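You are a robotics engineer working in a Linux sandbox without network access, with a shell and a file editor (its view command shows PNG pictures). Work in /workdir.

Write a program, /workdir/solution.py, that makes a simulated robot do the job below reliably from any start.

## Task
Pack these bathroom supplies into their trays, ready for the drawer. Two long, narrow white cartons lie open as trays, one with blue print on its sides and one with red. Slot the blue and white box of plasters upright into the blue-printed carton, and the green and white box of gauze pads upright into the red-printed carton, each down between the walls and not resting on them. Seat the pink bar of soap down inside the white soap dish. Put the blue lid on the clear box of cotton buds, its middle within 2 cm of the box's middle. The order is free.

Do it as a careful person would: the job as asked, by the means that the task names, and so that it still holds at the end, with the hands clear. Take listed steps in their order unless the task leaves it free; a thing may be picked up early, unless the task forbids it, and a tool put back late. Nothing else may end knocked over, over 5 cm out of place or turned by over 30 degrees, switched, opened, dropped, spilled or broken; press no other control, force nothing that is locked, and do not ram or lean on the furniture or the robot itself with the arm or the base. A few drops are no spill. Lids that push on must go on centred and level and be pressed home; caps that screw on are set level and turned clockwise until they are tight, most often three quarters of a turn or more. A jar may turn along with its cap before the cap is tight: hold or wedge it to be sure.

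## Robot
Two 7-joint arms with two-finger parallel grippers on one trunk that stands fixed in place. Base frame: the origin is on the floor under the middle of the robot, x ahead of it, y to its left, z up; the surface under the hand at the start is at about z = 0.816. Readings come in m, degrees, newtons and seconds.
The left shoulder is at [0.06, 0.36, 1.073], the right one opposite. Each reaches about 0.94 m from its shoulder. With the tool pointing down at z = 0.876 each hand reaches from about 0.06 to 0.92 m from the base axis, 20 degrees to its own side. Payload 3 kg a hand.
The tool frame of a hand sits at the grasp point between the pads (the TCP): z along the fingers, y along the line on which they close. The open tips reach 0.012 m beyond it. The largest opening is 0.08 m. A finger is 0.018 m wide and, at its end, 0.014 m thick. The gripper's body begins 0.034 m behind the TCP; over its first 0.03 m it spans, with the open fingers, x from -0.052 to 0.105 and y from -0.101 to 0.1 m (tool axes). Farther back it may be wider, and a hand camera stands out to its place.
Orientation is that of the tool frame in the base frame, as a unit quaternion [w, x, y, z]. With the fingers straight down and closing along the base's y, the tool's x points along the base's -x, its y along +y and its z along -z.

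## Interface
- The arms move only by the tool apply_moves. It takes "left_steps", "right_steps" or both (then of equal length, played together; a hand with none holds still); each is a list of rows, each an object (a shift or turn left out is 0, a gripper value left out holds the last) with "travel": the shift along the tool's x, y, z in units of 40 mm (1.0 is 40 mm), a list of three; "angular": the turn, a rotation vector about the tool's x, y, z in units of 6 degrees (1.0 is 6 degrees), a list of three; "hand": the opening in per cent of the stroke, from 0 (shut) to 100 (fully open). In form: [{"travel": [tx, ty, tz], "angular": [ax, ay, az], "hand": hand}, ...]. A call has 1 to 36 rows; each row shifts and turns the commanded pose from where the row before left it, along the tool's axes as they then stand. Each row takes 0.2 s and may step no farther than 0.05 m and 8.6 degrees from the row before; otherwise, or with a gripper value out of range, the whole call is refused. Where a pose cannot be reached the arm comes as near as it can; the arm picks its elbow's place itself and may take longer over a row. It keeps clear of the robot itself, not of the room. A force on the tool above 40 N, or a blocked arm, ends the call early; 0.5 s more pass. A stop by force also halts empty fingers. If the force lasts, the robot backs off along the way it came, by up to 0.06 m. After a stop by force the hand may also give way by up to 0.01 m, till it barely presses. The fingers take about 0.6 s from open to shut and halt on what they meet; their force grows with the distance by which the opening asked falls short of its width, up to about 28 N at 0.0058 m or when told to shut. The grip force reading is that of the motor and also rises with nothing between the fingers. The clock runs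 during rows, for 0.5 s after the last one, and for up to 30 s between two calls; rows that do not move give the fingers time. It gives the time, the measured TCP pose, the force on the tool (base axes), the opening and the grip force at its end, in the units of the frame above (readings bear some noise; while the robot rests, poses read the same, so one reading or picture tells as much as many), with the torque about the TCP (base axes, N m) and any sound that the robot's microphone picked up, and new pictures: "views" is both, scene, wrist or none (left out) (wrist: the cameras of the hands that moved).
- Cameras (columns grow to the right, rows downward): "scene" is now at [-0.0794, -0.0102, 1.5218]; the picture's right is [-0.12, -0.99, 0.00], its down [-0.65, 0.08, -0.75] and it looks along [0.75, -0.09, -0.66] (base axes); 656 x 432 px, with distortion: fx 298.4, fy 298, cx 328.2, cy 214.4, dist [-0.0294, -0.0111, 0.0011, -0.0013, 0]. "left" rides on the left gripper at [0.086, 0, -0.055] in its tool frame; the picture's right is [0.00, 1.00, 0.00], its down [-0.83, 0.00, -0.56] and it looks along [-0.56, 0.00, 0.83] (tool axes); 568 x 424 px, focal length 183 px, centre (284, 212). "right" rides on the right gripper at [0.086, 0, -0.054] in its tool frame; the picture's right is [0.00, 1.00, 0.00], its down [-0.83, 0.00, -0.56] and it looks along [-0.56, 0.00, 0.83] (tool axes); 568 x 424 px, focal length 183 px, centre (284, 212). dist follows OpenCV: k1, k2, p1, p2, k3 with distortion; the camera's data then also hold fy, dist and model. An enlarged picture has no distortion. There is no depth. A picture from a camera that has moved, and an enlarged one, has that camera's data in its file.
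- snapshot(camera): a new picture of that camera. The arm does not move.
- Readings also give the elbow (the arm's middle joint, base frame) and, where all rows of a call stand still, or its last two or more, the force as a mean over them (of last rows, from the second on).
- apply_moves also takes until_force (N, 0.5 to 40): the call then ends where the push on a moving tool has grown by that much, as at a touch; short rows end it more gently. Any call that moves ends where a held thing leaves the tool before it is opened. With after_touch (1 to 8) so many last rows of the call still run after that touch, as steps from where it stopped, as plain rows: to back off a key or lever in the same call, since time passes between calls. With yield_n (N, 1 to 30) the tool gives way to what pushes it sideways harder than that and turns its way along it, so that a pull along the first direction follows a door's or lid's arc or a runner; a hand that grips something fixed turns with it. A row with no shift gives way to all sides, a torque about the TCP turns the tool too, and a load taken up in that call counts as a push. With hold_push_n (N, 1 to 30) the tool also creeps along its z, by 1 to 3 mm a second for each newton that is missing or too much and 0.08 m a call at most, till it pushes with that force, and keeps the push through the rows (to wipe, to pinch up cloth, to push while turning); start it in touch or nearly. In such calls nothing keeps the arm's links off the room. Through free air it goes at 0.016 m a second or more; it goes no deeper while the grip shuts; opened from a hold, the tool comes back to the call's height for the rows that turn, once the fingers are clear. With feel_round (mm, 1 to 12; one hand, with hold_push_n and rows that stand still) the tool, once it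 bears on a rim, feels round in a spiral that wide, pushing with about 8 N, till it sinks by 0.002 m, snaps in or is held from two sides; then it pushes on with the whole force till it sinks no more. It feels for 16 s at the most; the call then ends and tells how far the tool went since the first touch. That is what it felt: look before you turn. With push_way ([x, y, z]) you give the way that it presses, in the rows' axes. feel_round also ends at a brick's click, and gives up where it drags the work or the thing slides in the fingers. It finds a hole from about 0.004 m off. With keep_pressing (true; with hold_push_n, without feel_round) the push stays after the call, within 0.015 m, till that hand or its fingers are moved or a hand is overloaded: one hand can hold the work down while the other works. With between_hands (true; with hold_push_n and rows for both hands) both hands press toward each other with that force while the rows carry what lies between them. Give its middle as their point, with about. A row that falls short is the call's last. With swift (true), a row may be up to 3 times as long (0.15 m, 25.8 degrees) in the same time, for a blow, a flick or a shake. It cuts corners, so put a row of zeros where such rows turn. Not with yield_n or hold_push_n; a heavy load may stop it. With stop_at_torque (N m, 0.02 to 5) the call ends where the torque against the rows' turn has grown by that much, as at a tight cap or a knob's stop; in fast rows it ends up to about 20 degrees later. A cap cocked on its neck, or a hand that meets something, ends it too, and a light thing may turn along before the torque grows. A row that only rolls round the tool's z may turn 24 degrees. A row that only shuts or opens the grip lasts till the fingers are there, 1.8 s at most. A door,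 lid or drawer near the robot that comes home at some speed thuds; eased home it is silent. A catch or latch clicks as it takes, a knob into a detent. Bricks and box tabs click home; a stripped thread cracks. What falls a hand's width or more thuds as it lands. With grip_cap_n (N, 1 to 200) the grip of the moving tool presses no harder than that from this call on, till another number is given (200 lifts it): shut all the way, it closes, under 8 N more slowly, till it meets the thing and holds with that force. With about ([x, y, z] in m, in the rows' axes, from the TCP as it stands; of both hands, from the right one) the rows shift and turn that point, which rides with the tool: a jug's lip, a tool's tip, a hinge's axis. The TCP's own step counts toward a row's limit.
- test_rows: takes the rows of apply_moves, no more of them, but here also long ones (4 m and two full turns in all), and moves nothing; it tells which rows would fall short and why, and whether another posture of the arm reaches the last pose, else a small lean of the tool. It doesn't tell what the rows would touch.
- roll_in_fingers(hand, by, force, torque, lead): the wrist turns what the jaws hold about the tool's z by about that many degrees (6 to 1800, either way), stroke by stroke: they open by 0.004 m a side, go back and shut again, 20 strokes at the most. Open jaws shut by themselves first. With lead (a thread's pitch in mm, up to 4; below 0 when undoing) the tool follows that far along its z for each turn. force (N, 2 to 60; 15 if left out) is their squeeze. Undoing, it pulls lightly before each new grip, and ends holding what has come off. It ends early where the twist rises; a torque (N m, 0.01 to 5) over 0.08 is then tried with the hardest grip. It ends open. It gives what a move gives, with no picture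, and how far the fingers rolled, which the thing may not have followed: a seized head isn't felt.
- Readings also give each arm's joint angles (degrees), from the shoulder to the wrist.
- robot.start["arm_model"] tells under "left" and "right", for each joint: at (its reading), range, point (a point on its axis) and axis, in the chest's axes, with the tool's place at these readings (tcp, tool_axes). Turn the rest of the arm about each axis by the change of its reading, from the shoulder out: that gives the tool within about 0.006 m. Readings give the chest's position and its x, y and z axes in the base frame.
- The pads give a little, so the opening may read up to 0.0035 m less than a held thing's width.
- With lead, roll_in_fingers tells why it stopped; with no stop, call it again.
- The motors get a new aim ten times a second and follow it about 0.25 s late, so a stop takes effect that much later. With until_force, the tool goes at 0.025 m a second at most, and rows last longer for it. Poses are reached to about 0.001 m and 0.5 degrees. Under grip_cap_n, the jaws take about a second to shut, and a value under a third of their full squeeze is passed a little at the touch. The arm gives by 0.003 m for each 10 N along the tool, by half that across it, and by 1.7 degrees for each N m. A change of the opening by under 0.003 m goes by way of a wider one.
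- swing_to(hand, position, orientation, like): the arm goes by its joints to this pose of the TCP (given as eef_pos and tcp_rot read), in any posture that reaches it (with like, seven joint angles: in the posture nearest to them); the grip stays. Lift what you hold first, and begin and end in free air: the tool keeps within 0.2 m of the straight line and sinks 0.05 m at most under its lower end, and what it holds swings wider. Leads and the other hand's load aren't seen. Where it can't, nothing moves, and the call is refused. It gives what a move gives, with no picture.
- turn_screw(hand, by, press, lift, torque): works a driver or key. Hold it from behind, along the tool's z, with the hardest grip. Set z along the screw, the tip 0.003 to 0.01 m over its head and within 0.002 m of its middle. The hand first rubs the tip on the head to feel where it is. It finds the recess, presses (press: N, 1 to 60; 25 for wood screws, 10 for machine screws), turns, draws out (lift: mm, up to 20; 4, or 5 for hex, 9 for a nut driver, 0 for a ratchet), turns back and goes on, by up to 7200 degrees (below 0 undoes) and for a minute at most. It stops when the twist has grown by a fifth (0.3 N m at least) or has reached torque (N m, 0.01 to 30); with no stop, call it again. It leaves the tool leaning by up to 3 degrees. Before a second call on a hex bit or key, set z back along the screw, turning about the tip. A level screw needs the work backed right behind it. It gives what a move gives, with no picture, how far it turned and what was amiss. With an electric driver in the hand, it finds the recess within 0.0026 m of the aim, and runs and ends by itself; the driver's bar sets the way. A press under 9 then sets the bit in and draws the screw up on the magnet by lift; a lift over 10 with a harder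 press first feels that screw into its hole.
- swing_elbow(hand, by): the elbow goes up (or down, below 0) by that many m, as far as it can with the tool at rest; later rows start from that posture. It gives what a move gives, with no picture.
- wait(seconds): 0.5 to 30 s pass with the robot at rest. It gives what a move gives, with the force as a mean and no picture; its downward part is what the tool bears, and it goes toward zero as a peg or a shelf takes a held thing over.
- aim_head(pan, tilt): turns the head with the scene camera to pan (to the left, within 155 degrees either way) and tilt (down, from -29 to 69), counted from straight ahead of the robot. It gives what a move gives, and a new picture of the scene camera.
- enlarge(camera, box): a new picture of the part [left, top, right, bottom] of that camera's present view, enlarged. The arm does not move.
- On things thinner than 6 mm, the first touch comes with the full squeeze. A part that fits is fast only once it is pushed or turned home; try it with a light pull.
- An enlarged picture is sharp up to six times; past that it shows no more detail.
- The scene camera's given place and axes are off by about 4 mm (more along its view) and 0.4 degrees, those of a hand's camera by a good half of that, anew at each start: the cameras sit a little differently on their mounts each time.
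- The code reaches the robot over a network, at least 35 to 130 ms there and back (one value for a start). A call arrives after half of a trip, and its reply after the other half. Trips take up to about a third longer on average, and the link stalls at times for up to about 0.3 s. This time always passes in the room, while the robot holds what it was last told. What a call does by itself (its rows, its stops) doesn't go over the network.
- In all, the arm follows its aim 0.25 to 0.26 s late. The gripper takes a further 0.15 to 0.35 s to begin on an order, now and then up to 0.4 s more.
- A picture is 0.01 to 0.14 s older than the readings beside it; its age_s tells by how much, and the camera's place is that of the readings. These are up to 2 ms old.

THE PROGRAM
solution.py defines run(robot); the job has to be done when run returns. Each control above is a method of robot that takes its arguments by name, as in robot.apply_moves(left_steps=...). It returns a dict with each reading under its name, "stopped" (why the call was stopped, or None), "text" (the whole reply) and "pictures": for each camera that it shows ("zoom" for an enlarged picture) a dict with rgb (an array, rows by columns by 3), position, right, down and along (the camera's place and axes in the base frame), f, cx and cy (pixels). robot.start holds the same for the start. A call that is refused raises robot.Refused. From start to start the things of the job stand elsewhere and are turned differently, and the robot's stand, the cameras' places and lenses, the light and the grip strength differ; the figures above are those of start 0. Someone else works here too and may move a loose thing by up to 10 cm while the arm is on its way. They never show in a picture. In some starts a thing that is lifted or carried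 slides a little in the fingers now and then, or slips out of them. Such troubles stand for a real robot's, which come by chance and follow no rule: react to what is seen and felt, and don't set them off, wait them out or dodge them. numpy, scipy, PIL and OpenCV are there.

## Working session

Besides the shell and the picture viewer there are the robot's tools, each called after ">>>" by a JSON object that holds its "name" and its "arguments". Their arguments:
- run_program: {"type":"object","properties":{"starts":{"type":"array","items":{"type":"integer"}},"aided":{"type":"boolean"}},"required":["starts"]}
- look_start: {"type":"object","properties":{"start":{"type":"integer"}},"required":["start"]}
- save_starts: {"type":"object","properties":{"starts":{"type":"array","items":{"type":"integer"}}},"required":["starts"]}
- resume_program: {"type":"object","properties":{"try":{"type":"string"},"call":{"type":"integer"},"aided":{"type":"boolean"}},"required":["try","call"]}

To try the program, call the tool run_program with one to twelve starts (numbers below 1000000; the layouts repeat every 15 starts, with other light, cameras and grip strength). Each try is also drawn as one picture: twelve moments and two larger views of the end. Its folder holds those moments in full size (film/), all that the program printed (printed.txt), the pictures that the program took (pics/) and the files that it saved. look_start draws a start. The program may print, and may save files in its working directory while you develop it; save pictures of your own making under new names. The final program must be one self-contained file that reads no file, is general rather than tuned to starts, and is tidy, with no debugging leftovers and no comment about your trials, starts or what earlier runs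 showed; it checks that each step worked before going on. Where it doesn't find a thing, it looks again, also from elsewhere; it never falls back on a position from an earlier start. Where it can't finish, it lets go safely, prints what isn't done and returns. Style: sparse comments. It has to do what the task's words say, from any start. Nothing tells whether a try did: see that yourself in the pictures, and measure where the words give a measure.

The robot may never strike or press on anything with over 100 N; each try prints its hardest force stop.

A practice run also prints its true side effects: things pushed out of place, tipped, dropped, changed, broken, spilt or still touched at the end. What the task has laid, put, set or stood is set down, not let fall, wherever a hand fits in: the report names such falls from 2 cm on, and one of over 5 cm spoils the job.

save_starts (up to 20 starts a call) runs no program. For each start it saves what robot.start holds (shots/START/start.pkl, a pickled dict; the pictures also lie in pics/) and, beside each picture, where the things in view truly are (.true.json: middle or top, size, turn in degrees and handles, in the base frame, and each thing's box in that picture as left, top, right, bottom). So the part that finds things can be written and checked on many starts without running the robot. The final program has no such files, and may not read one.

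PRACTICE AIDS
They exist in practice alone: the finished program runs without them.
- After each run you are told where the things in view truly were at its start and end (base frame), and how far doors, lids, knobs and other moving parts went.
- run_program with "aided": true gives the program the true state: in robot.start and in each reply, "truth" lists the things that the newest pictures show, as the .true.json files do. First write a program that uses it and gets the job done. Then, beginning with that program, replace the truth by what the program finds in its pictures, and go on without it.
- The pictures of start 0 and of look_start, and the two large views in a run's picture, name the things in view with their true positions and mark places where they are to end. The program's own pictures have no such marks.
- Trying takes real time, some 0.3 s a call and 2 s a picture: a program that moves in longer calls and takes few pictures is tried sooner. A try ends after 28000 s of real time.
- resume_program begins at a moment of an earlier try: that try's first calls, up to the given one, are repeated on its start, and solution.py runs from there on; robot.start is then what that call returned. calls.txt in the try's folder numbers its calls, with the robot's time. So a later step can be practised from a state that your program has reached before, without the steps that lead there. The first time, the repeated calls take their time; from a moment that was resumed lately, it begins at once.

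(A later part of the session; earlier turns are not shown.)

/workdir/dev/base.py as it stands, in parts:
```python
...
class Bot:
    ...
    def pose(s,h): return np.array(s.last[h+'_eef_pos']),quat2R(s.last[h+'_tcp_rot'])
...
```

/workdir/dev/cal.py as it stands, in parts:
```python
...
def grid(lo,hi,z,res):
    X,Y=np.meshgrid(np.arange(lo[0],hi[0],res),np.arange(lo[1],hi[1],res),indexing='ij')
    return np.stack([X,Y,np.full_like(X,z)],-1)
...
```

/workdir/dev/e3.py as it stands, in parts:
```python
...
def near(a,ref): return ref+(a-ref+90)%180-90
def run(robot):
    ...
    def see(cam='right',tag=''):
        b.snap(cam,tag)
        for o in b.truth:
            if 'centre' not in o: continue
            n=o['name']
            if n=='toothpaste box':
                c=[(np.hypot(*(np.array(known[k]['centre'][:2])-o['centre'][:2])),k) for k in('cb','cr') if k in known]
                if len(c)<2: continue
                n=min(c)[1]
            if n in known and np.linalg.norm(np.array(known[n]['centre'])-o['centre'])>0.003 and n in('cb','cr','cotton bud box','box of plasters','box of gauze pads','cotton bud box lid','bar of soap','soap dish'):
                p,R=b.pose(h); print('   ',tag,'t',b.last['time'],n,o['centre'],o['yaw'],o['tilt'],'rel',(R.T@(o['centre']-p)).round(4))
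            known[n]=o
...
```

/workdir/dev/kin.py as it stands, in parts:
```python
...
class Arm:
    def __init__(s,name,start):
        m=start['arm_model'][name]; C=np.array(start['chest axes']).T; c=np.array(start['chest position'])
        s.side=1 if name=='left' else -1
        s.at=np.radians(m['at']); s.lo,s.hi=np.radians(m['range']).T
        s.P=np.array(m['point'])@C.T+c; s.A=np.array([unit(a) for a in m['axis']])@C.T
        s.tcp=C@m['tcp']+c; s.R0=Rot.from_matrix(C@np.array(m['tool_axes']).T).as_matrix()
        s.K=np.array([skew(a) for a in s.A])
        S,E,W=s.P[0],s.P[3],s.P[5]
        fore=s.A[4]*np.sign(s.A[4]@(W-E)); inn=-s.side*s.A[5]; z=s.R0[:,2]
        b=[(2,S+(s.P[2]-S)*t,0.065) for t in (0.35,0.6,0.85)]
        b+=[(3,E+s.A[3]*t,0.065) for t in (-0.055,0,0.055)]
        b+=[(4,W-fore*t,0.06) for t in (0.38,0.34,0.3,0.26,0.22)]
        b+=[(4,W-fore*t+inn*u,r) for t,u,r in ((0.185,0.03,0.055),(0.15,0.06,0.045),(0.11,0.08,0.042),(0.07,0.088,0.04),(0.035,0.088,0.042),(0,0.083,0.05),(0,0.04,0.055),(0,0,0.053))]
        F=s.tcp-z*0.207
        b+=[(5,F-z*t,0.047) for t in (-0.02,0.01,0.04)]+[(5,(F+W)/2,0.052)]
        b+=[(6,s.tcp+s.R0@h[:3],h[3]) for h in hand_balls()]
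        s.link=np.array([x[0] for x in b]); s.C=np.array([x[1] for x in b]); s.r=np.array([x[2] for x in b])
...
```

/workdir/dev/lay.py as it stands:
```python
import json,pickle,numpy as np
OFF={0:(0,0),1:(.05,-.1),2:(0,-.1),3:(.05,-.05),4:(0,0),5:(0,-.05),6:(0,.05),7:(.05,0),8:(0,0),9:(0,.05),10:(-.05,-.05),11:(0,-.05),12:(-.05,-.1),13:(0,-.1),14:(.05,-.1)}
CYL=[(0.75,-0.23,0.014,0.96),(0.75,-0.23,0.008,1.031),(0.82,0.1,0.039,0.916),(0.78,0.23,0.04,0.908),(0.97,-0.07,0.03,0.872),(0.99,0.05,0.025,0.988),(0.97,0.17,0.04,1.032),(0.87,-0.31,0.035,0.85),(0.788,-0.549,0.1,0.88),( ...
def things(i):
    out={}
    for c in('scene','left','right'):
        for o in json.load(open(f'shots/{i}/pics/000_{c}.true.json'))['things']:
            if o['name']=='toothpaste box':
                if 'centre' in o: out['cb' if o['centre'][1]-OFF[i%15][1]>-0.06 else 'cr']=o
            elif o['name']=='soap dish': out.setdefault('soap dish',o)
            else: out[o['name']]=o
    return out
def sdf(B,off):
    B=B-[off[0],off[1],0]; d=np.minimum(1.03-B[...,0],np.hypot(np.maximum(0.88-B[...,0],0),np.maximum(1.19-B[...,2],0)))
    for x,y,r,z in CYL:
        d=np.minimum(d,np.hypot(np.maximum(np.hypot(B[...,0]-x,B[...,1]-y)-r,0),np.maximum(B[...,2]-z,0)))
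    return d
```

View /workdir/view/a.png

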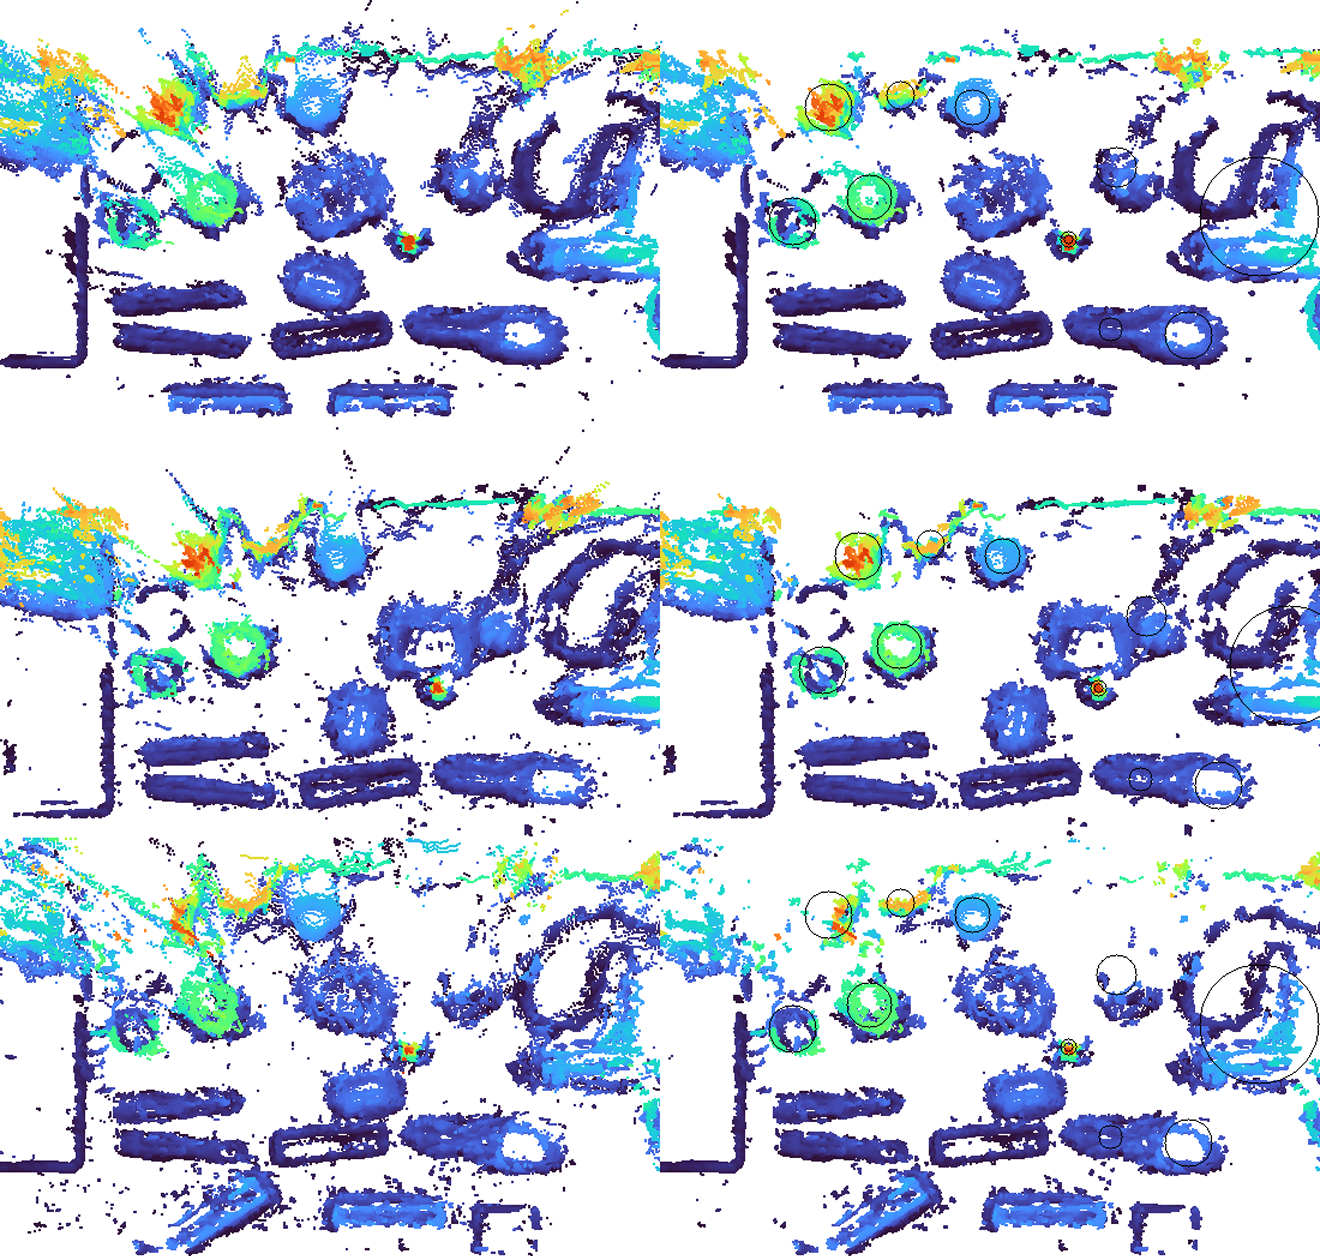

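```bash
cd /workdir; mkdir -p src; cat > src/a_head.py <<'E'
"""Packs plasters and gauze into their cartons, soap into its dish, and lids the cotton buds."""
import itertools
from collections import namedtuple

import cv2
import numpy as np
from scipy.optimize import least_squares
from scipy.spatial import cKDTree
from scipy.spatial.transform import Rotation

DEG = np.pi / 180
UP = np.array([0.0, 0.0, 1.0])
DOWNWARD = np.diag([1.0, -1.0, -1.0])
STROKE = 0.08
HANDS = ("right", "left")

# Outer sizes in a thing's own axes: x along it, y across it, z up.
SIZE = {name: np.array(size) for name, size in {
    "plasters": (0.072, 0.026, 0.105), "gauze": (0.072, 0.026, 0.105),
    "lid": (0.097, 0.071, 0.012), "soap": (0.087, 0.057, 0.030),
    "blue carton": (0.185, 0.042, 0.038), "red carton": (0.185, 0.042, 0.038),
    "bud box": (0.088, 0.062, 0.026), "dish": (0.124, 0.089, 0.024)}.items()}
HOME = {"lid": "bud box", "plasters": "blue carton", "gauze": "red carton", "soap": "dish"}
BOXES = ("plasters", "gauze")
CARTONS = ("blue carton", "red carton")
# Height of a packed thing's middle above the counter.
SEATED = {"plasters": 0.0555, "gauze": 0.0555, "lid": 0.022, "soap": 0.025}

Pose = namedtuple("Pose", "p R")


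class Setback(Exception):
    """A step did not work; the job is taken up afresh."""


# ---------------------------------------------------------------- geometry

def turn(vec):
    return Rotation.from_rotvec(vec).as_matrix()


def about(axis, angle):
    return turn(np.multiply.outer(angle, np.eye(3)[axis]))


def turn_vector(R):
    return Rotation.from_matrix(R).as_rotvec()


def rotate(R, v):
    return (R @ np.asarray(v, float)[..., None])[..., 0]


def compose(a, b):
    return Pose(a.p + rotate(a.R, b.p), a.R @ b.R)


def inverse(a):
    back = np.swapaxes(a.R, -1, -2)
    return Pose(-rotate(back, a.p), back)


def place(pose, points):
    return pose.p[..., None, :] + points @ np.swapaxes(pose.R, -1, -2)


def heading(R):
    return np.arctan2(R[..., 1, 0], R[..., 0, 0])


def wrap(angle, period=2 * np.pi):
    return (angle + period / 2) % period - period / 2


def corners(lo, hi):
    return np.array(list(itertools.product(*zip(lo, hi))))


def way_pose(way):
    """A way point is x, y, z, the unwrapped yaw, and the lean about the base's x and y."""
    lean = np.concatenate([way[..., 4:], np.zeros_like(way[..., :1])], -1)
    return Pose(way[..., :3], turn(lean) @ about(2, way[..., 3]) @ DOWNWARD)


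def pose_way(pose, near_yaw):
    z = pose.R[..., 2]
    axis = np.cross(-UP, z)
    sine = np.linalg.norm(axis, axis=-1, keepdims=True)
    lean = axis / np.maximum(sine, 1e-9) * np.arctan2(sine, -z[..., 2:])
    yaw = near_yaw + wrap(heading(turn(-lean) @ pose.R) - near_yaw)
    return np.concatenate([pose.p, yaw[..., None], lean[..., :2]], -1)


def raised(way, by):
    way = way.copy()
    way[..., 2] += by
    return way


def evolve(cost, lo, hi, rng, size=400, rounds=6, seed=None):
    """Evolutionary search for the vector of least cost within bounds."""
    lo, hi = np.array(lo, float), np.array(hi, float)
    genes = rng.uniform(lo, hi, (2 * size, len(lo)))
    genes[::2] = np.where(rng.random(genes[::2].shape) < 0.4, (lo + hi) / 2, genes[::2])
    if seed is not None:
        genes[0] = seed
    costs = cost(genes)
    for k in range(rounds):
        keep = np.argsort(costs)[:max(6, size // (8 + 6 * k))]
        genes, costs = genes[keep], costs[keep]
        young = genes[rng.integers(len(genes), size=size)]
        spread = (hi - lo) * 0.25 * rng.random((size, 1)) * (rng.random(young.shape) < 0.5)
        young = np.clip(young + rng.normal(size=young.shape) * spread, lo, hi)
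        genes, costs = np.r_[genes, young], np.r_[costs, cost(young)]
    return genes[costs.argmin()], costs.min()


E
cat > src/b_arm.py <<'E'
# ---------------------------------------------------------------- arm and room

def hand_balls():
    """Balls (x, y, z, radius) that cover the gripper's body and cameras, in tool axes."""
    balls = [(0, y, -0.051, 0.019) for y in np.linspace(-0.085, 0.085, 9)]
    balls += [(0, y, z, 0.027) for y in np.linspace(-0.078, 0.078, 6) for z in (-0.075, -0.1)]
    balls += [(0, y, -0.138, 0.032) for y in (-0.06, 0.06)]
    balls += [(-0.038, 0, -0.056, 0.02), (-0.038, 0, -0.075, 0.02), (0.089, 0, -0.063, 0.023),
              (0.055, 0, -0.082, 0.014), (0, 0, -0.13, 0.046), (0, 0, -0.17, 0.047)]
    return np.array(balls)


def finger_balls(width):
    return np.array([(0, s * (width / 2 + out), z, 0.01) for s in (-1, 1)
                     for out, z in ((0.007, 0.003), (0.015, -0.018))])


def thing_balls(name, pose):
    radius = min(SIZE[name].min() / 2, 0.013)
    axes = [np.linspace(-h, h, int(np.ceil(2 * h / 0.028)) + 1) for h in SIZE[name] / 2 - radius]
    points = place(pose, np.array(list(itertools.product(*axes))))
    return np.concatenate([points, np.full_like(points[..., :1], radius + 0.002)], -1)


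class Arm:
    """Kinematics of one arm, for many postures at once."""

    def __init__(self, hand, start):
        model = start["arm_model"][hand]
        chest = Pose(np.array(start["chest position"]), np.array(start["chest axes"]).T)
        self.hand = hand
        self.side = 1 if hand == "left" else -1
        self.zero = np.radians(model["at"])
        self.lo, self.hi = np.radians(model["range"]).T
        self.points = place(chest, np.array(model["point"]))
        axes = rotate(chest.R, model["axis"])
        self.axes = axes / np.linalg.norm(axes, axis=1, keepdims=True)
        self.skews = np.array([np.cross(np.eye(3), a) for a in self.axes])
        self.tool = compose(chest, Pose(model["tcp"], turn(turn_vector(np.array(model["tool_axes"]).T))))
        self.shoulder, elbow, wrist = self.points[[0, 3, 5]]
        fore = self.axes[4] * np.sign(self.axes[4] @ (wrist - elbow))
        inward, z = -self.side * self.axes[5], self.tool.R[:, 2]
        hub = wrist + (self.tool.p - wrist) - z * (z @ (self.tool.p - wrist))
        forearm = [(0.38, 0, 0.06), (0.33, 0, 0.06), (0.28, 0, 0.06), (0.23, 0, 0.06), (0.185, 0.03, 0.055),
                   (0.15, 0.06, 0.045), (0.11, 0.08, 0.042), (0.07, 0.088, 0.04), (0.035, 0.088, 0.042),
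                   (0, 0.083, 0.05), (0, 0.04, 0.055), (0, 0, 0.053)]
        self.links = {
            3: np.array([(*elbow + self.axes[3] * t, 0.07) for t in (-0.055, 0.055)]),
            4: np.array([(*wrist - fore * t + inward * u, r) for t, u, r in forearm]),
            5: np.array([(*hub + z * t, 0.047) for t in (-0.04, -0.01, 0.02)] + [(*(hub + wrist) / 2, 0.052)]),
            6: np.c_[place(self.tool, hand_balls()[:, :3]), hand_balls()[:, 3]]}
        self.radii = np.concatenate([b[:, 3] for b in self.links.values()])

    def frames(self, q):
        sin, cos = np.sin(q - self.zero), np.cos(q - self.zero)
        out = [Pose(np.zeros(3), np.eye(3))]
        for j, (K, point) in enumerate(zip(self.skews, self.points)):
            R = np.eye(3) + sin[:, j, None, None] * K + (1 - cos[:, j, None, None]) * (K @ K)
            out.append(compose(out[-1], Pose(point - R @ point, R)))
        return out[1:]

    def balls(self, frames):
        return np.concatenate([place(frames[j], b[:, :3]) for j, b in self.links.items()], 1)

    def step(self, q, frames, goal):
        """The smallest joint step toward a tool pose, as the arm's own control takes it."""
        tool = compose(frames[6], self.tool)
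        axes = np.stack([f.R @ a for f, a in zip(frames, self.axes)], 1)
        points = np.stack([f.R @ p + f.p for f, p in zip(frames, self.points)], 1)
        J = np.concatenate([np.cross(axes, tool.p[:, None] - points), 0.3 * axes], 2)
        D = goal.R @ np.swapaxes(tool.R, 1, 2)
        twist = np.stack([D[:, 2, 1] - D[:, 1, 2], D[:, 0, 2] - D[:, 2, 0], D[:, 1, 0] - D[:, 0, 1]], 1)
        sine = np.linalg.norm(twist, axis=1, keepdims=True) + 1e-12
        twist *= np.arctan2(sine, np.trace(D, axis1=1, axis2=2)[:, None] - 1) / sine
        miss = np.concatenate([goal.p - tool.p, 0.3 * twist], 1)
        dq = rotate(J, np.linalg.solve(np.swapaxes(J, 1, 2) @ J + 1e-4 * np.eye(6), miss[..., None])[..., 0])
        dq /= np.maximum(1, np.abs(dq).max(1, keepdims=True) / 0.35)
        return np.clip(q + dq, self.lo, self.hi), np.linalg.norm(miss, axis=1)

    def solve(self, goal, swivel):
        reach = goal.p - self.shoulder
        q = np.tile(np.radians([0, 15, 0, 95, 0, 70, -45]), (len(reach), 1))
        q[:, 0] = -self.side * np.arctan2(reach[:, 1], reach[:, 0]) - 0.8 * swivel
        q[:, 2] = swivel
        x = compose(self.frames(q)[6], self.tool).R
        q[:, 6] += self.side * wrap(heading(goal.R) - heading(x))
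        for _ in range(16):
            q, miss = self.step(q, self.frames(q), goal)
        return q, miss

    def strain(self, q):
        """Grows as a joint nears its stop or the elbow straightens; over 1 is too near."""
        room = np.minimum(q - self.lo, self.hi - q).min(1)
        return np.maximum(0, np.maximum((13 * DEG - room) / (8 * DEG), (52 * DEG - q[:, 3]) / (14 * DEG)))


class Field:
    """Distances to the nearest obstacle, on a grid."""

    def __init__(self, origin, cell, values):
        self.origin, self.cell, self.values = np.asarray(origin), cell, values

    def __call__(self, points):
        index = ((points - self.origin) / self.cell + 0.5).astype(np.int32)
        return self.values.ravel()[np.ravel_multi_index(np.moveaxis(index, -1, 0), self.values.shape, "clip")]


def clutter_field(cloud, solids, table):
    """Everything seen is taken to stand solid on the counter."""
    origin, cell = np.array([0.05, -0.85, table]), 0.005
    tops = np.zeros((230, 310), np.float32)
    i, j = np.clip(np.round((cloud - origin)[:, :2] / cell).astype(int), 0, np.array(tops.shape) - 1).T
    np.maximum.at(tops, (i, j), cloud[:, 2] - table)
    for points in solids:
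        outline = cv2.convexHull(np.round((points - origin)[:, 1::-1] / cell * 16).astype(np.int32))
        tops = np.maximum(tops, cv2.fillConvexPoly(tops * 0, outline, points[:, 2].max() - table, shift=4))
    layers = [cv2.distanceTransform((tops < max(k - 0.5, 1.6) * cell).astype(np.uint8), cv2.DIST_L2, 5)
              for k in range(76)]
    flat = np.minimum(np.stack(layers, 2), 24) ** 2
    full = flat.copy()
    for k in range(1, 24):
        np.minimum(full[..., k:], flat[..., :-k] + k * k, out=full[..., k:])
    return Field(origin, cell, np.sqrt(full) * cell)


def bulk_field(balls, radii, columns, wall, table):
    """The other arm, both arms' columns, the wall, and the space where things may hang on it."""
    origin, cell = np.array([-0.3, -0.9, table]), 0.015
    x, y, z = np.meshgrid(*[o + cell * np.arange(n, dtype=np.float32) for o, n in zip(origin, (100, 120, 52))],
                          indexing="ij", sparse=True)
    hung = np.hypot(np.maximum(wall - 0.17 - x, 0), np.maximum(table + 0.37 - z, 0))
    values = np.minimum(hung, wall - x) + 0 * y
    for c in columns:
        values = np.minimum(values, np.sqrt((x - c[0]) ** 2 + (y - c[1]) ** 2 + np.maximum(z - c[2], 0) ** 2) - 0.09)
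    for c, r in zip(balls, radii):
        values = np.minimum(values, np.sqrt((x - c[0]) ** 2 + (y - c[1]) ** 2 + (z - c[2]) ** 2) - r - 0.01)
    return Field(origin, cell, values)


class Rehearsal:
    """Plays many paths through on the arm's model, and keeps the worst of each."""

    def __init__(self, arm, q, table, bulk):
        self.arm, self.q, self.table, self.bulk = arm, q, table, bulk
        self.gap, self.grip_gap = np.ones(len(q)), np.ones(len(q))
        self.strain, self.miss, self.toll = np.zeros((3, len(q)))

    def note(self, frames, clutter, extra=None):
        balls = self.arm.balls(frames)
        gaps = np.minimum(np.minimum(clutter(balls), self.bulk(balls)), balls[..., 2] - self.table + 0.012)
        gap = (gaps - self.arm.radii).min(1)
        self.gap = np.minimum(self.gap, gap)
        if extra is not None:
            points = place(compose(frames[6], self.arm.tool), extra[..., :3])
            self.grip_gap = np.minimum(self.grip_gap, (clutter(points) - extra[..., 3]).min(1))
        return np.maximum(1 - gap / 0.04, 0) ** 2

    def follow(self, a, b, clutter, extra=None):
        span = np.maximum(np.linalg.norm((b - a)[..., :3], axis=-1) / 0.02,
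                          np.linalg.norm((b - a)[..., 3:], axis=-1) / (8 * DEG))
        count = int(np.clip(np.ceil(np.percentile(span, 80)), 2, 30))
        frames, toll = self.arm.frames(self.q), 0
        for t in np.arange(1, count + 1) / count:
            goal = way_pose(a + (b - a) * t)
            self.q, _ = self.arm.step(self.q, frames, goal)
            frames = self.arm.frames(self.q)
            toll = np.maximum(toll, self.note(frames, clutter, extra))
            self.strain = np.maximum(self.strain, self.arm.strain(self.q))
        self.q, _ = self.arm.step(self.q, frames, goal)
        self.miss = np.maximum(self.miss, self.arm.step(self.q, self.arm.frames(self.q), goal)[1])
        self.toll += toll + 0.012 * span + 0.1 * np.maximum(span - 1.5 * count, 0)

    def swing(self, q, clutter):
        for t in np.linspace(0.1, 1, 10):
            self.note(self.arm.frames(self.q + (q - self.q) * t), clutter, finger_balls(STROKE))
        self.toll += 0.1 * np.linalg.norm(q - self.q, axis=1)
        self.q = q

    def cost(self):
        return (self.toll + 12 * np.maximum(1 - self.gap / 0.03, 0) ** 2
                + 2 * np.maximum(1 - self.grip_gap / 0.016, 0) ** 2
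                + 2 * self.strain ** 2 + 30 * np.maximum(self.strain - 1, 0) + 1000 * self.miss)

    def sound(self):
        return bool(self.gap[0] > 0.003 and self.grip_gap[0] > -0.008 and self.strain[0] < 1.3 and self.miss[0] < 0.002)


E
cat > src/c_plan.py <<'E'
# ---------------------------------------------------------------- planning

# Per thing: opening on the way in, hover height over the grasp and over its seat,
# and the bounds of the hand's pitch, roll and shift at the grasp and of the tilt and shift at the seat.
Style = namedtuple("Style", "opening hover drop pitch roll shift tilt slide")
STYLE = {"plasters": Style(0.056, 0.055, 0.053, 20 * DEG, 0, 0, 0, 0.03),
         "gauze": Style(0.056, 0.055, 0.053, 20 * DEG, 0, 0, 0, 0.03),
         "lid": Style(0.08, 0.06, 0.035, 20 * DEG, 0, 0, 0, 0),
         "soap": Style(0.074, 0.06, 0.055, 45 * DEG, 9 * DEG, 0.01, 24 * DEG, 0)}
HIGH = 0.3


class Planner:
    """Chooses grasp, posture and path for taking one thing to its seat with one arm."""

    def __init__(self, arm, name, rooms, table, rng):
        self.arm, self.name, self.table, self.rng = arm, name, table, rng
        self.clutter, self.at_thing, self.at_home, self.bulk = rooms
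        self.style = s = STYLE[name]
        self.pick_bounds = np.array([1, s.pitch, s.roll, s.shift, 1.1, 0.1, 0.1])
        self.carry_bounds = np.array([2.49, s.slide, s.tilt, s.tilt / 2, 1, 0.12, 0.12, 1, 0.5, 0.3, 0.3])
        self.leave_bounds = np.array([0.12, 0.12, 1, 0.5, 0.3, 0.3, 0.1, 0.1])

    def rehearsal(self, q, count):
        return Rehearsal(self.arm, np.tile(q, (count, 1)), self.table, self.bulk)

    def grasp(self, thing, genes):
        """The tool's pose at the grasp, and the thing's pose in the closed hand."""
        flip, pitch, roll, shift = genes.T[:4]
        level = about(2, heading(thing.R) + np.pi * (flip > 0)) @ DOWNWARD @ about(1, pitch)
        p = thing.p + np.multiply.outer(shift, thing.R[:, 0])
        if self.name in BOXES:
            p[..., 2] += SIZE[self.name][2] / 2 - 0.021
        else:
            tips = 0.012 * np.cos(pitch) + 0.009 * np.abs(np.sin(pitch)) + 0.05 * np.abs(np.sin(roll))
            p[..., 2] = self.table + np.maximum(tips + 0.0015, 0.019 * (self.name == "soap"))
        return Pose(p, level @ about(0, roll)), compose(inverse(Pose(p, level)), thing)

    def seat(self, home, held, genes, near_yaw):
        """The way point at which the held thing rests in its seat."""
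        turns, slide, roll, pitch = genes.T[:4]
        hand_yaw = pose_way(Pose(held.p, np.swapaxes(held.R, -1, -2)), 0).T[3]
        yaw = near_yaw + wrap(heading(home.R) + hand_yaw - near_yaw, np.pi) + np.pi * np.round(turns)
        p = home.p + np.multiply.outer(slide, home.R[:, 0])
        p[..., 2] = self.table + SEATED[self.name] + 0.004 * (self.name == "soap") + 0.035 * np.hypot(roll, pitch)
        R = about(2, yaw - hand_yaw) @ about(0, roll) @ about(1, pitch)
        return pose_way(compose(Pose(p, R), inverse(held)), yaw)

    def overhead(self, way, shift):
        """A free pose high over a way point, drawn in toward the shoulder."""
        high = way.copy()
        reach = way[:, :2] - self.arm.shoulder[:2]
        far = np.linalg.norm(reach, axis=1, keepdims=True)
        high[:, :2] = self.arm.shoulder[:2] + reach * np.clip(far, 0.36, 0.56) / far + shift
        high[:, 2] = self.table + HIGH
        high[:, 4:] *= 0.5
        return high

    def pick(self, q, thing, genes):
        tool, held = self.grasp(thing, genes)
        grasp = pose_way(tool, 0)
        hover = raised(grasp, self.style.hover)
        entry = self.overhead(hover, genes[:, 5:7])
        over = raised(hover + 0.35 * (entry - hover) * [1, 1, 0, 0, 1, 1], 0.6 * (entry - hover)[:, 2])
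        run, fingers = self.rehearsal(q, len(genes)), finger_balls(self.style.opening)
        start = run.q
        run.q, run.miss = self.arm.solve(tool, genes[:, 4])
        q_grasp = run.q
        run.note(self.arm.frames(run.q), self.at_thing, fingers)
        run.follow(grasp, hover, self.at_thing, fingers)
        run.follow(hover, over, self.at_thing, fingers)
        run.follow(over, entry, self.clutter, fingers)
        q_entry = run.q
        run.swing(start, self.clutter)
        run.q = q_grasp
        pitch, roll, shift, swivel = genes.T[1:5]
        run.toll += ((pitch / self.style.pitch) ** 2 * (1 if self.name == "soap" else 4) + (roll / (6 * DEG)) ** 2
                     + (shift / 0.015) ** 2 + 0.5 * swivel ** 2)
        return run, held, q_entry, [entry, over, hover, grasp]

    def carry(self, run, start, held, home, genes):
        seat = self.seat(home, held, genes, start[..., 3])
        hover = raised(seat, self.style.drop)
        lift = start + 0 * seat
        lift[:, 2] = np.maximum(lift[:, 2], hover[:, 2]) + 0.2 * np.maximum(genes[:, 4], 0)
        via = (lift + hover) / 2
        via[:, :2] += genes[:, 5:7]
        via[:, 2] = lift[:, 2] + 0.1 * np.maximum(genes[:, 7], 0)
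        via[:, 3] += genes[:, 8] * (hover - lift)[:, 3]
        via[:, 4:] += genes[:, 9:11]
        over = raised(hover, np.maximum(lift[:, 2] - hover[:, 2] - 0.02, 0))
        fingers = finger_balls(SIZE[self.name][1])
        load = thing_balls(self.name, held)
        load = np.concatenate([load, np.broadcast_to(fingers, load.shape[:-2] + fingers.shape)], -2)
        run.follow(start + 0 * seat, lift, self.at_thing)
        for a, b in ((lift, via), (via, over), (over, hover)):
            run.follow(a, b, self.at_thing, load)
        run.follow(hover, seat, self.at_home, fingers)
        slide, roll, pitch = genes.T[1:4]
        run.toll += ((slide / 0.04) ** 2 + (roll ** 2 + 2 * pitch ** 2) / (12 * DEG) ** 2
                     + 8 * (via[:, 2] - hover[:, 2]))
        return [lift, via, over, hover, seat]

    def plan_job(self, q, thing, home, effort):
        split = len(self.pick_bounds)

        def play(genes):
            run, held, q_entry, path = self.pick(q, thing, genes[:, :split])
            self.carry(run, path[-1], held, home, genes[:, split:])
            return run, q_entry, path

        bounds = np.r_[self.pick_bounds, self.carry_bounds]
        genes, cost = evolve(lambda g: play(g)[0].cost(), -bounds, bounds, self.rng, 150 * effort, 3 + 2 * effort)
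        run, q_entry, path = play(genes[None])
        self.pick_genes, self.carry_genes = genes[:split], genes[split:]
        self.q_entry, self.approach = q_entry[0], [w[0] for w in path]
        self.run = run
        return cost if run.sound() else np.inf

    def plan_carry(self, q, start, held, home):
        def play(genes):
            run = self.rehearsal(q, len(genes))
            return run, self.carry(run, start, held, home, genes)

        self.carry_genes, _ = evolve(lambda g: play(g)[0].cost(), -self.carry_bounds, self.carry_bounds,
                                     self.rng, 250, 5, self.carry_genes)
        run, path = play(self.carry_genes[None])
        self.run = run
        return [w[0] for w in path] if run.sound() else None

    def plan_leave(self, q, start, width):
        def play(genes):
            run, here = self.rehearsal(q, len(genes)), np.tile(start, (len(genes), 1))
            high = self.overhead(here, genes[:, 6:])
            via = (here + high) / 2
            via[:, :2] += genes[:, :2]
            via[:, 2] += genes[:, 2] * (high - here)[:, 2] / 2
            via[:, 3:] += genes[:, 3:6]
            run.follow(here, via, self.clutter, finger_balls(width))
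            run.follow(via, high, self.clutter, finger_balls(width))
            return run, [via, high]

        genes, _ = evolve(lambda g: play(g)[0].cost(), -self.leave_bounds, self.leave_bounds, self.rng, 200, 4)
        self.run, path = play(genes[None])
        return [w[0] for w in path]


E
cat > dev/p1.py <<'E'
import sys,time,pickle; sys.path.insert(0,'dev')
exec(''.join(open(f'src/{n}.py').read() for n in('a_head','b_arm','c_plan')))
import lay
np.set_printoptions(precision=2,suppress=True,linewidth=200)
NAMES={'plasters':'box of plasters','gauze':'box of gauze pads','lid':'cotton bud box lid','soap':'bar of soap','blue carton':'cb','red carton':'cr','bud box':'cotton bud box','dish':'soap dish'}
def world(i):
    T=lay.things(i); off=np.array([*lay.OFF[i%15],0]); th={}
    for n,k in NAMES.items():
        o=T.get(k) or dict(centre=off+[0.47,0.08 if k=='cb' else -0.2,0],yaw=-90); c=o.get('centre',o.get('top'))
        th[n]=Pose(np.array([c[0],c[1],0.816+SIZE[n][2]/2]),about(2,o['yaw']*DEG))
    pts=[]
    for x,y,r,z in lay.CYL:
        g=np.mgrid[-0.12:0.12:0.003,-0.12:0.12:0.003].reshape(2,-1).T; g=g[np.hypot(*g.T)<r+0.005]
        pts.append(np.c_[g+[x,y],np.full(len(g),z+0.003)]+off)
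    return th,np.concatenate(pts),1.04+off[0]
def solids(th,skip): return [place(p,corners(-SIZE[n]/2,SIZE[n]/2)) for n,p in th.items() if n not in skip]
if __name__=='__main__':
  for i in map(int,sys.argv[2:]):
    st=pickle.load(open(f'shots/{i}/start.pkl','rb')); arms={h:Arm(h,st) for h in HANDS}; th,cloud,wall=world(i); rng=np.random.default_rng(0)
    park={h:a.solve(way_pose(np.array([[0.36,0.58*a.side,1.2,np.pi,0,0]])),np.zeros(1))[0] for h,a in arms.items()}
    for name in sys.argv[1].split(','):
        t=time.time(); F=[clutter_field(cloud,solids(th,s),0.816) for s in((),(name,),(name,HOME[name]))]; t1=time.time()-t
        for h,o in(HANDS,HANDS[::-1]):
            if max(np.linalg.norm((th[n].p-arms[h].shoulder)[:2]) for n in(name,HOME[name]))>0.9: continue
            t=time.time(); bulk=bulk_field(arms[o].balls(arms[o].frames(park[o]))[0],arms[o].radii,[a.shoulder for a in arms.values()],wall,0.816)
            P=Planner(arms[h],name,F+[bulk],0.816,rng); c=P.plan_job(park[h][0],th[name],th[HOME[name]],2 if name=='soap' else 1); r=P.run
            print(i,name,h[0],'cost %.1f gap %.0f grip %.0f strain %.2f miss %.1f'%(c,r.gap[0]*1e3,r.grip_gap[0]*1e3,r.strain[0],r.miss[0]*1e3),'pitch/roll',(P.pick_genes[1:3]/DEG).round(),'sw %.2f'%P.pick_genes[4],'tilt',(P.carry_genes[2:4]/DEG).round(),'lift',P.carry_genes[[4,7]].clip(0),'t %.1f %.1f'%(t1,time.time()-t))
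E
python3 dev/p1.py soap $(seq 0 14)
```

```text
0 soap r cost 0.8 gap 27 grip 24 strain 0.00 miss 0.0 pitch/roll [ 6. -0.] sw 0.06 tilt [ 2. -0.] lift [0. 0.] t 0.5 1.4
1 soap r cost 0.9 gap 33 grip 35 strain 0.03 miss 0.0 pitch/roll [19.  0.] sw -0.04 tilt [-0.  0.] lift [0. 0.] t 0.5 1.4
2 soap r cost 0.8 gap 32 grip 40 strain 0.00 miss 0.0 pitch/roll [16. -1.] sw 0.16 tilt [2. 2.] lift [0. 0.] t 0.4 1.4
3 soap r cost 2.7 gap 32 grip 40 strain 0.37 miss 0.1 pitch/roll [29. -0.] sw -0.03 tilt [12.  3.] lift [0. 0.] t 0.4 1.6
4 soap r cost 4.5 gap 23 grip 15 strain 0.18 miss 0.0 pitch/roll [45. -5.] sw -0.31 tilt [-5.  0.] lift [0. 0.] t 0.4 1.8
5 soap r cost 1.5 gap 31 grip 11 strain 0.12 miss 0.0 pitch/roll [-7. -3.] sw -0.26 tilt [-4.  0.] lift [0. 0.] t 0.5 1.5
6 soap r cost 3.8 gap 32 grip 45 strain 0.39 miss 0.1 pitch/roll [12.  1.] sw -0.28 tilt [19. -2.] lift [0. 0.] t 0.4 1.6
7 soap r cost 6.2 gap 23 grip 39 strain 0.56 miss 0.0 pitch/roll [21.  3.] sw -0.31 tilt [-20.   5.] lift [0. 0.] t 0.4 1.7
8 soap r cost 2.7 gap 31 grip 30 strain 0.28 miss 0.1 pitch/roll [-18.  -1.] sw 0.31 tilt [-14.  -3.] lift [0. 0.] t 0.5 1.7
8 soap l cost 8.3 gap 20 grip 15 strain 0.59 miss 0.0 pitch/roll [14. -0.] sw -0.28 tilt [24.  5.] lift [0.05 0.  ] t 0.5 2.0
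9 soap r cost 2.2 gap 28 grip 33 strain 0.15 miss 0.0 pitch/roll [17. -1.] sw -0.76 tilt [10.  0.] lift [0. 0.] t 0.4 1.5
10 soap r cost 2.6 gap 27 grip 18 strain 0.00 miss 0.0 pitch/roll [40. -2.] sw -0.08 tilt [ 2. -3.] lift [0.   0.05] t 0.5 1.4
11 soap r cost 2.1 gap 31 grip 40 strain 0.26 miss 0.0 pitch/roll [7. 1.] sw -0.75 tilt [7. 6.] lift [0. 0.] t 0.5 1.5
12 soap r cost inf gap 1 grip 11 strain 0.37 miss 0.0 pitch/roll [25. -9.] sw -0.14 tilt [-21.   0.] lift [0. 0.] t 0.4 1.8
13 soap r cost 0.8 gap 38 grip 38 strain 0.00 miss 0.0 pitch/roll [-14.  -1.] sw -0.00 tilt [-0.  0.] lift [0. 0.] t 0.6 1.5
14 soap r cost 1.2 gap 28 grip 31 strain 0.14 miss 0.0 pitch/roll [-21.   1.] sw 0.13 tilt [ 2. -0.] lift [0. 0.] t 0.4 1.5
```

```bash
cd /workdir; python3 - <<'E'
s=open('src/c_plan.py').read()
s=s.replace('''# Per thing: opening on the way in, hover height over the grasp and over its seat,
# and the bounds of the hand's pitch, roll and shift at the grasp and of the tilt and shift at the seat.
Style = namedtuple("Style", "opening hover drop pitch roll shift tilt slide")
STYLE = {"plasters": Style(0.056, 0.055, 0.053, 20 * DEG, 0, 0, 0, 0.03),
         "gauze": Style(0.056, 0.055, 0.053, 20 * DEG, 0, 0, 0, 0.03),
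         "lid": Style(0.08, 0.06, 0.035, 20 * DEG, 0, 0, 0, 0),
         "soap": Style(0.074, 0.06, 0.055, 45 * DEG, 9 * DEG, 0.01, 24 * DEG, 0)}''','''# Per thing: opening on the way in, hover height over the grasp and over the seat, bounds of the
# hand's pitch, roll, shift and skew at the grasp, and of the thing's tilt and slide in its seat.
Style = namedtuple("Style", "opening hover drop pitch roll shift skew tilt slide")
STYLE = {"plasters": Style(0.056, 0.055, 0.053, 20 * DEG, 0, 0, 0, 0, 0.03),
         "gauze": Style(0.056, 0.055, 0.053, 20 * DEG, 0, 0, 0, 0, 0.03),
         "lid": Style(0.08, 0.06, 0.035, 20 * DEG, 0, 0, 0, 0, 0),
         "soap": Style(0.078, 0.06, 0.055, 45 * DEG, 10 * DEG, 0.012, 22 * DEG, 24 * DEG, 0)}''')
s=s.replace("[1, s.pitch, s.roll, s.shift, 1.1, 0.1, 0.1]","[1, s.pitch, s.roll, s.shift, s.skew, 1.1, 0.1, 0.1]")
s=s.replace("""        flip, pitch, roll, shift = genes.T[:4]
        level = about(2, heading(thing.R) + np.pi * (flip > 0)) @ DOWNWARD @ about(1, pitch)
""","""        flip, pitch, roll, shift, skew = genes.T[:5]
        level = about(2, heading(thing.R) + np.pi * (flip > 0)) @ DOWNWARD @ about(1, pitch)
""")
s=s.replace("return Pose(p, level @ about(0, roll)), compose","return Pose(p, about(2, skew) @ level @ about(0, roll)), compose")
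s=s.replace("self.overhead(hover, genes[:, 5:7])","self.overhead(hover, genes[:, 6:8])").replace("self.arm.solve(tool, genes[:, 4])","self.arm.solve(tool, genes[:, 5])")
s=s.replace("pitch, roll, shift, swivel = genes.T[1:5]","pitch, roll, shift, skew, swivel = genes.T[1:6]").replace("+ (shift / 0.015) ** 2 + 0.5","+ (shift / 0.015) ** 2 + (skew / (12 * DEG)) ** 2 + 0.5")
open('src/c_plan.py','w').write(s)
s=open('dev/p1.py').read()
s=s.replace("(P.pick_genes[1:3]/DEG).round(),'sw %.2f'%P.pick_genes[4]","(P.pick_genes[[1,2,4]]/DEG).round(),'sw %.2f'%P.pick_genes[5]").replace("2 if name=='soap' else 1","4 if name=='soap' else 1")
open('dev/p1.py','w').write(s)
E
python3 dev/p1.py soap 12 12 12 7 7 4 10; python3 dev/p1.py lid $(seq 0 14) | cut -c1-100; python3 dev/p1.py gauze,plasters 1 3 7 12 | cut -c1-140
```

```text
12 soap r cost 13.2 gap 6 grip 8 strain 0.00 miss 0.0 pitch/roll [-17.  10.  -2.] sw -0.17 tilt [-4.  0.] lift [0. 0.] t 0.5 4.0
12 soap r cost 13.2 gap 6 grip 8 strain 0.00 miss 0.0 pitch/roll [-17.  10.  -2.] sw -0.17 tilt [-4.  0.] lift [0. 0.] t 0.5 4.1
12 soap r cost 13.2 gap 6 grip 8 strain 0.00 miss 0.0 pitch/roll [-17.  10.  -2.] sw -0.17 tilt [-4.  0.] lift [0. 0.] t 0.5 4.1
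7 soap r cost 4.8 gap 27 grip 39 strain 0.40 miss 0.1 pitch/roll [15.  0. -7.] sw -0.67 tilt [-18.  -1.] lift [0. 0.] t 0.5 4.3
7 soap r cost 4.8 gap 27 grip 39 strain 0.40 miss 0.1 pitch/roll [15.  0. -7.] sw -0.67 tilt [-18.  -1.] lift [0. 0.] t 0.4 4.1
4 soap r cost 3.4 gap 24 grip 18 strain 0.00 miss 0.0 pitch/roll [-26.   1. -11.] sw 0.26 tilt [-1. -0.] lift [0. 0.] t 0.4 3.9
10 soap r cost 2.5 gap 27 grip 17 strain 0.00 miss 0.0 pitch/roll [42. -0.  0.] sw 0.35 tilt [ 1. -2.] lift [0. 0.] t 0.5 3.6
0 lid r cost 6.8 gap 28 grip 17 strain 0.99 miss 0.0 pitch/roll [18.  0.  0.] sw -1.10 tilt [0. 0.] 
0 lid l cost 0.7 gap 28 grip 17 strain 0.00 miss 0.0 pitch/roll [-0.  0.  0.] sw 0.05 tilt [0. 0.] l
1 lid r cost 0.7 gap 31 grip 22 strain 0.00 miss 0.0 pitch/roll [-2.  0.  0.] sw -0.17 tilt [0. 0.] 
2 lid r cost 1.4 gap 26 grip 12 strain 0.05 miss 0.0 pitch/roll [-0.  0.  0.] sw 0.59 tilt [0. 0.] l
3 lid r cost 1.8 gap 21 grip 17 strain 0.00 miss 0.0 pitch/roll [-1.  0.  0.] sw -0.07 tilt [0. 0.] 
4 lid r cost 8.5 gap 8 grip 22 strain 0.51 miss 0.0 pitch/roll [7. 0. 0.] sw -0.06 tilt [0. 0.] lift
4 lid l cost 7.5 gap 8 grip 22 strain 0.00 miss 0.0 pitch/roll [-0.  0.  0.] sw 0.02 tilt [0. 0.] li
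5 lid r cost inf gap 1 grip 20 strain 0.08 miss 0.0 pitch/roll [1. 0. 0.] sw 0.06 tilt [0. 0.] lift 
6 lid r cost 6.0 gap 21 grip 22 strain 0.89 miss 0.0 pitch/roll [13.  0.  0.] sw -1.10 tilt [0. 0.] 
6 lid l cost 1.8 gap 21 grip 17 strain 0.00 miss 0.0 pitch/roll [1. 0. 0.] sw 0.01 tilt [0. 0.] lift
7 lid r cost 6.1 gap 13 grip 22 strain 0.00 miss 0.0 pitch/roll [11.  0.  0.] sw -0.26 tilt [0. 0.] 
7 lid l cost inf gap 21 grip 22 strain 1.90 miss 51.5 pitch/roll [17.  0.  0.] sw -0.07 tilt [0. 0.]
8 lid r cost 1.7 gap 35 grip 12 strain 0.64 miss 0.0 pitch/roll [-3.  0.  0.] sw 0.11 tilt [0. 0.] l
8 lid l cost 4.3 gap 35 grip 17 strain 0.52 miss 0.0 pitch/roll [-17.   0.   0.] sw 0.12 tilt [0. 0.
9 lid r cost 4.8 gap 31 grip 22 strain 0.98 miss 0.0 pitch/roll [13.  0.  0.] sw -1.06 tilt [0. 0.] 
9 lid l cost 0.7 gap 28 grip 17 strain 0.00 miss 0.0 pitch/roll [-0.  0.  0.] sw 0.00 tilt [0. 0.] l
10 lid r cost 3.1 gap 32 grip 18 strain 0.64 miss 0.0 pitch/roll [-8.  0.  0.] sw 1.04 tilt [0. 0.] 
11 lid r cost inf gap 22 grip 17 strain 1.62 miss 0.0 pitch/roll [20.  0.  0.] sw 1.10 tilt [0. 0.] 
11 lid l cost 1.9 gap 21 grip 22 strain 0.00 miss 0.0 pitch/roll [3. 0. 0.] sw 0.12 tilt [0. 0.] lif
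12 lid r cost 6.9 gap 20 grip 22 strain 1.00 miss 0.0 pitch/roll [-12.   0.   0.] sw 0.35 tilt [0. 0
12 lid l cost inf gap -97 grip -10 strain 3.29 miss 535.0 pitch/roll [-17.   0.   0.] sw 0.04 tilt [
13 lid r cost 1.5 gap 28 grip 13 strain 0.19 miss 0.1 pitch/roll [-1.  0.  0.] sw 0.26 tilt [0. 0.] 
14 lid r cost 1.9 gap 21 grip 21 strain 0.00 miss 0.0 pitch/roll [0. 0. 0.] sw 0.00 tilt [0. 0.] lif
1 gauze r cost 0.6 gap 50 grip 15 strain 0.00 miss 0.0 pitch/roll [0. 0. 0.] sw 0.10 tilt [0. 0.] lift [0. 0.] t 0.4 0.6
1 gauze l cost 0.8 gap 50 grip 15 strain 0.15 miss 0.1 pitch/roll [-2.  0.  0.] sw 0.02 tilt [0. 0.] lift [0. 0.] t 0.4 0.6
1 plasters r cost 2.7 gap 20 grip 15 strain 0.00 miss 0.0 pitch/roll [3. 0. 0.] sw 0.08 tilt [0. 0.] lift [0. 0.] t 0.5 0.6
1 plasters l cost 2.6 gap 20 grip 15 strain 0.00 miss 0.0 pitch/roll [-3.  0.  0.] sw -0.01 tilt [0. 0.] lift [0. 0.] t 0.5 0.6
3 gauze r cost 0.6 gap 37 grip 15 strain 0.00 miss 0.0 pitch/roll [-1.  0.  0.] sw 0.13 tilt [0. 0.] lift [0. 0.] t 0.4 0.7
3 gauze l cost 0.9 gap 27 grip 15 strain 0.00 miss 0.0 pitch/roll [4. 0. 0.] sw -0.11 tilt [0. 0.] lift [0. 0.] t 0.4 0.7
3 plasters r cost 1.8 gap 21 grip 15 strain 0.00 miss 0.0 pitch/roll [0. 0. 0.] sw 0.01 tilt [0. 0.] lift [0. 0.] t 0.5 0.6
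3 plasters l cost 1.8 gap 21 grip 15 strain 0.00 miss 0.0 pitch/roll [-0.  0.  0.] sw -0.02 tilt [0. 0.] lift [0. 0.] t 0.5 0.6
7 gauze r cost 0.6 gap 50 grip 15 strain 0.00 miss 0.0 pitch/roll [-0.  0.  0.] sw 0.03 tilt [0. 0.] lift [0. 0.] t 0.4 0.7
7 gauze l cost 0.6 gap 50 grip 15 strain 0.00 miss 0.0 pitch/roll [0. 0. 0.] sw 0.00 tilt [0. 0.] lift [0. 0.] t 0.4 0.6
7 plasters r cost 0.6 gap 34 grip 15 strain 0.00 miss 0.0 pitch/roll [0. 0. 0.] sw 0.06 tilt [0. 0.] lift [0. 0.] t 0.4 0.6
7 plasters l cost 0.4 gap 36 grip 15 strain 0.00 miss 0.0 pitch/roll [0. 0. 0.] sw 0.12 tilt [0. 0.] lift [0. 0.] t 0.4 0.6
12 gauze r cost 0.6 gap 50 grip 15 strain 0.02 miss 0.0 pitch/roll [1. 0. 0.] sw 0.10 tilt [0. 0.] lift [0. 0.] t 0.4 0.6
12 gauze l cost 0.6 gap 50 grip 15 strain 0.00 miss 0.0 pitch/roll [0. 0. 0.] sw 0.04 tilt [0. 0.] lift [0. 0.] t 0.4 0.6
12 plasters r cost 1.9 gap 24 grip 15 strain 0.00 miss 0.0 pitch/roll [4. 0. 0.] sw -0.08 tilt [0. 0.] lift [0. 0.] t 0.4 0.6
12 plasters l cost 2.7 gap 24 grip 15 strain 0.49 miss 0.0 pitch/roll [-7.  0.  0.] sw 0.18 tilt [0. 0.] lift [0.   0.01] t 0.4 0.7
```

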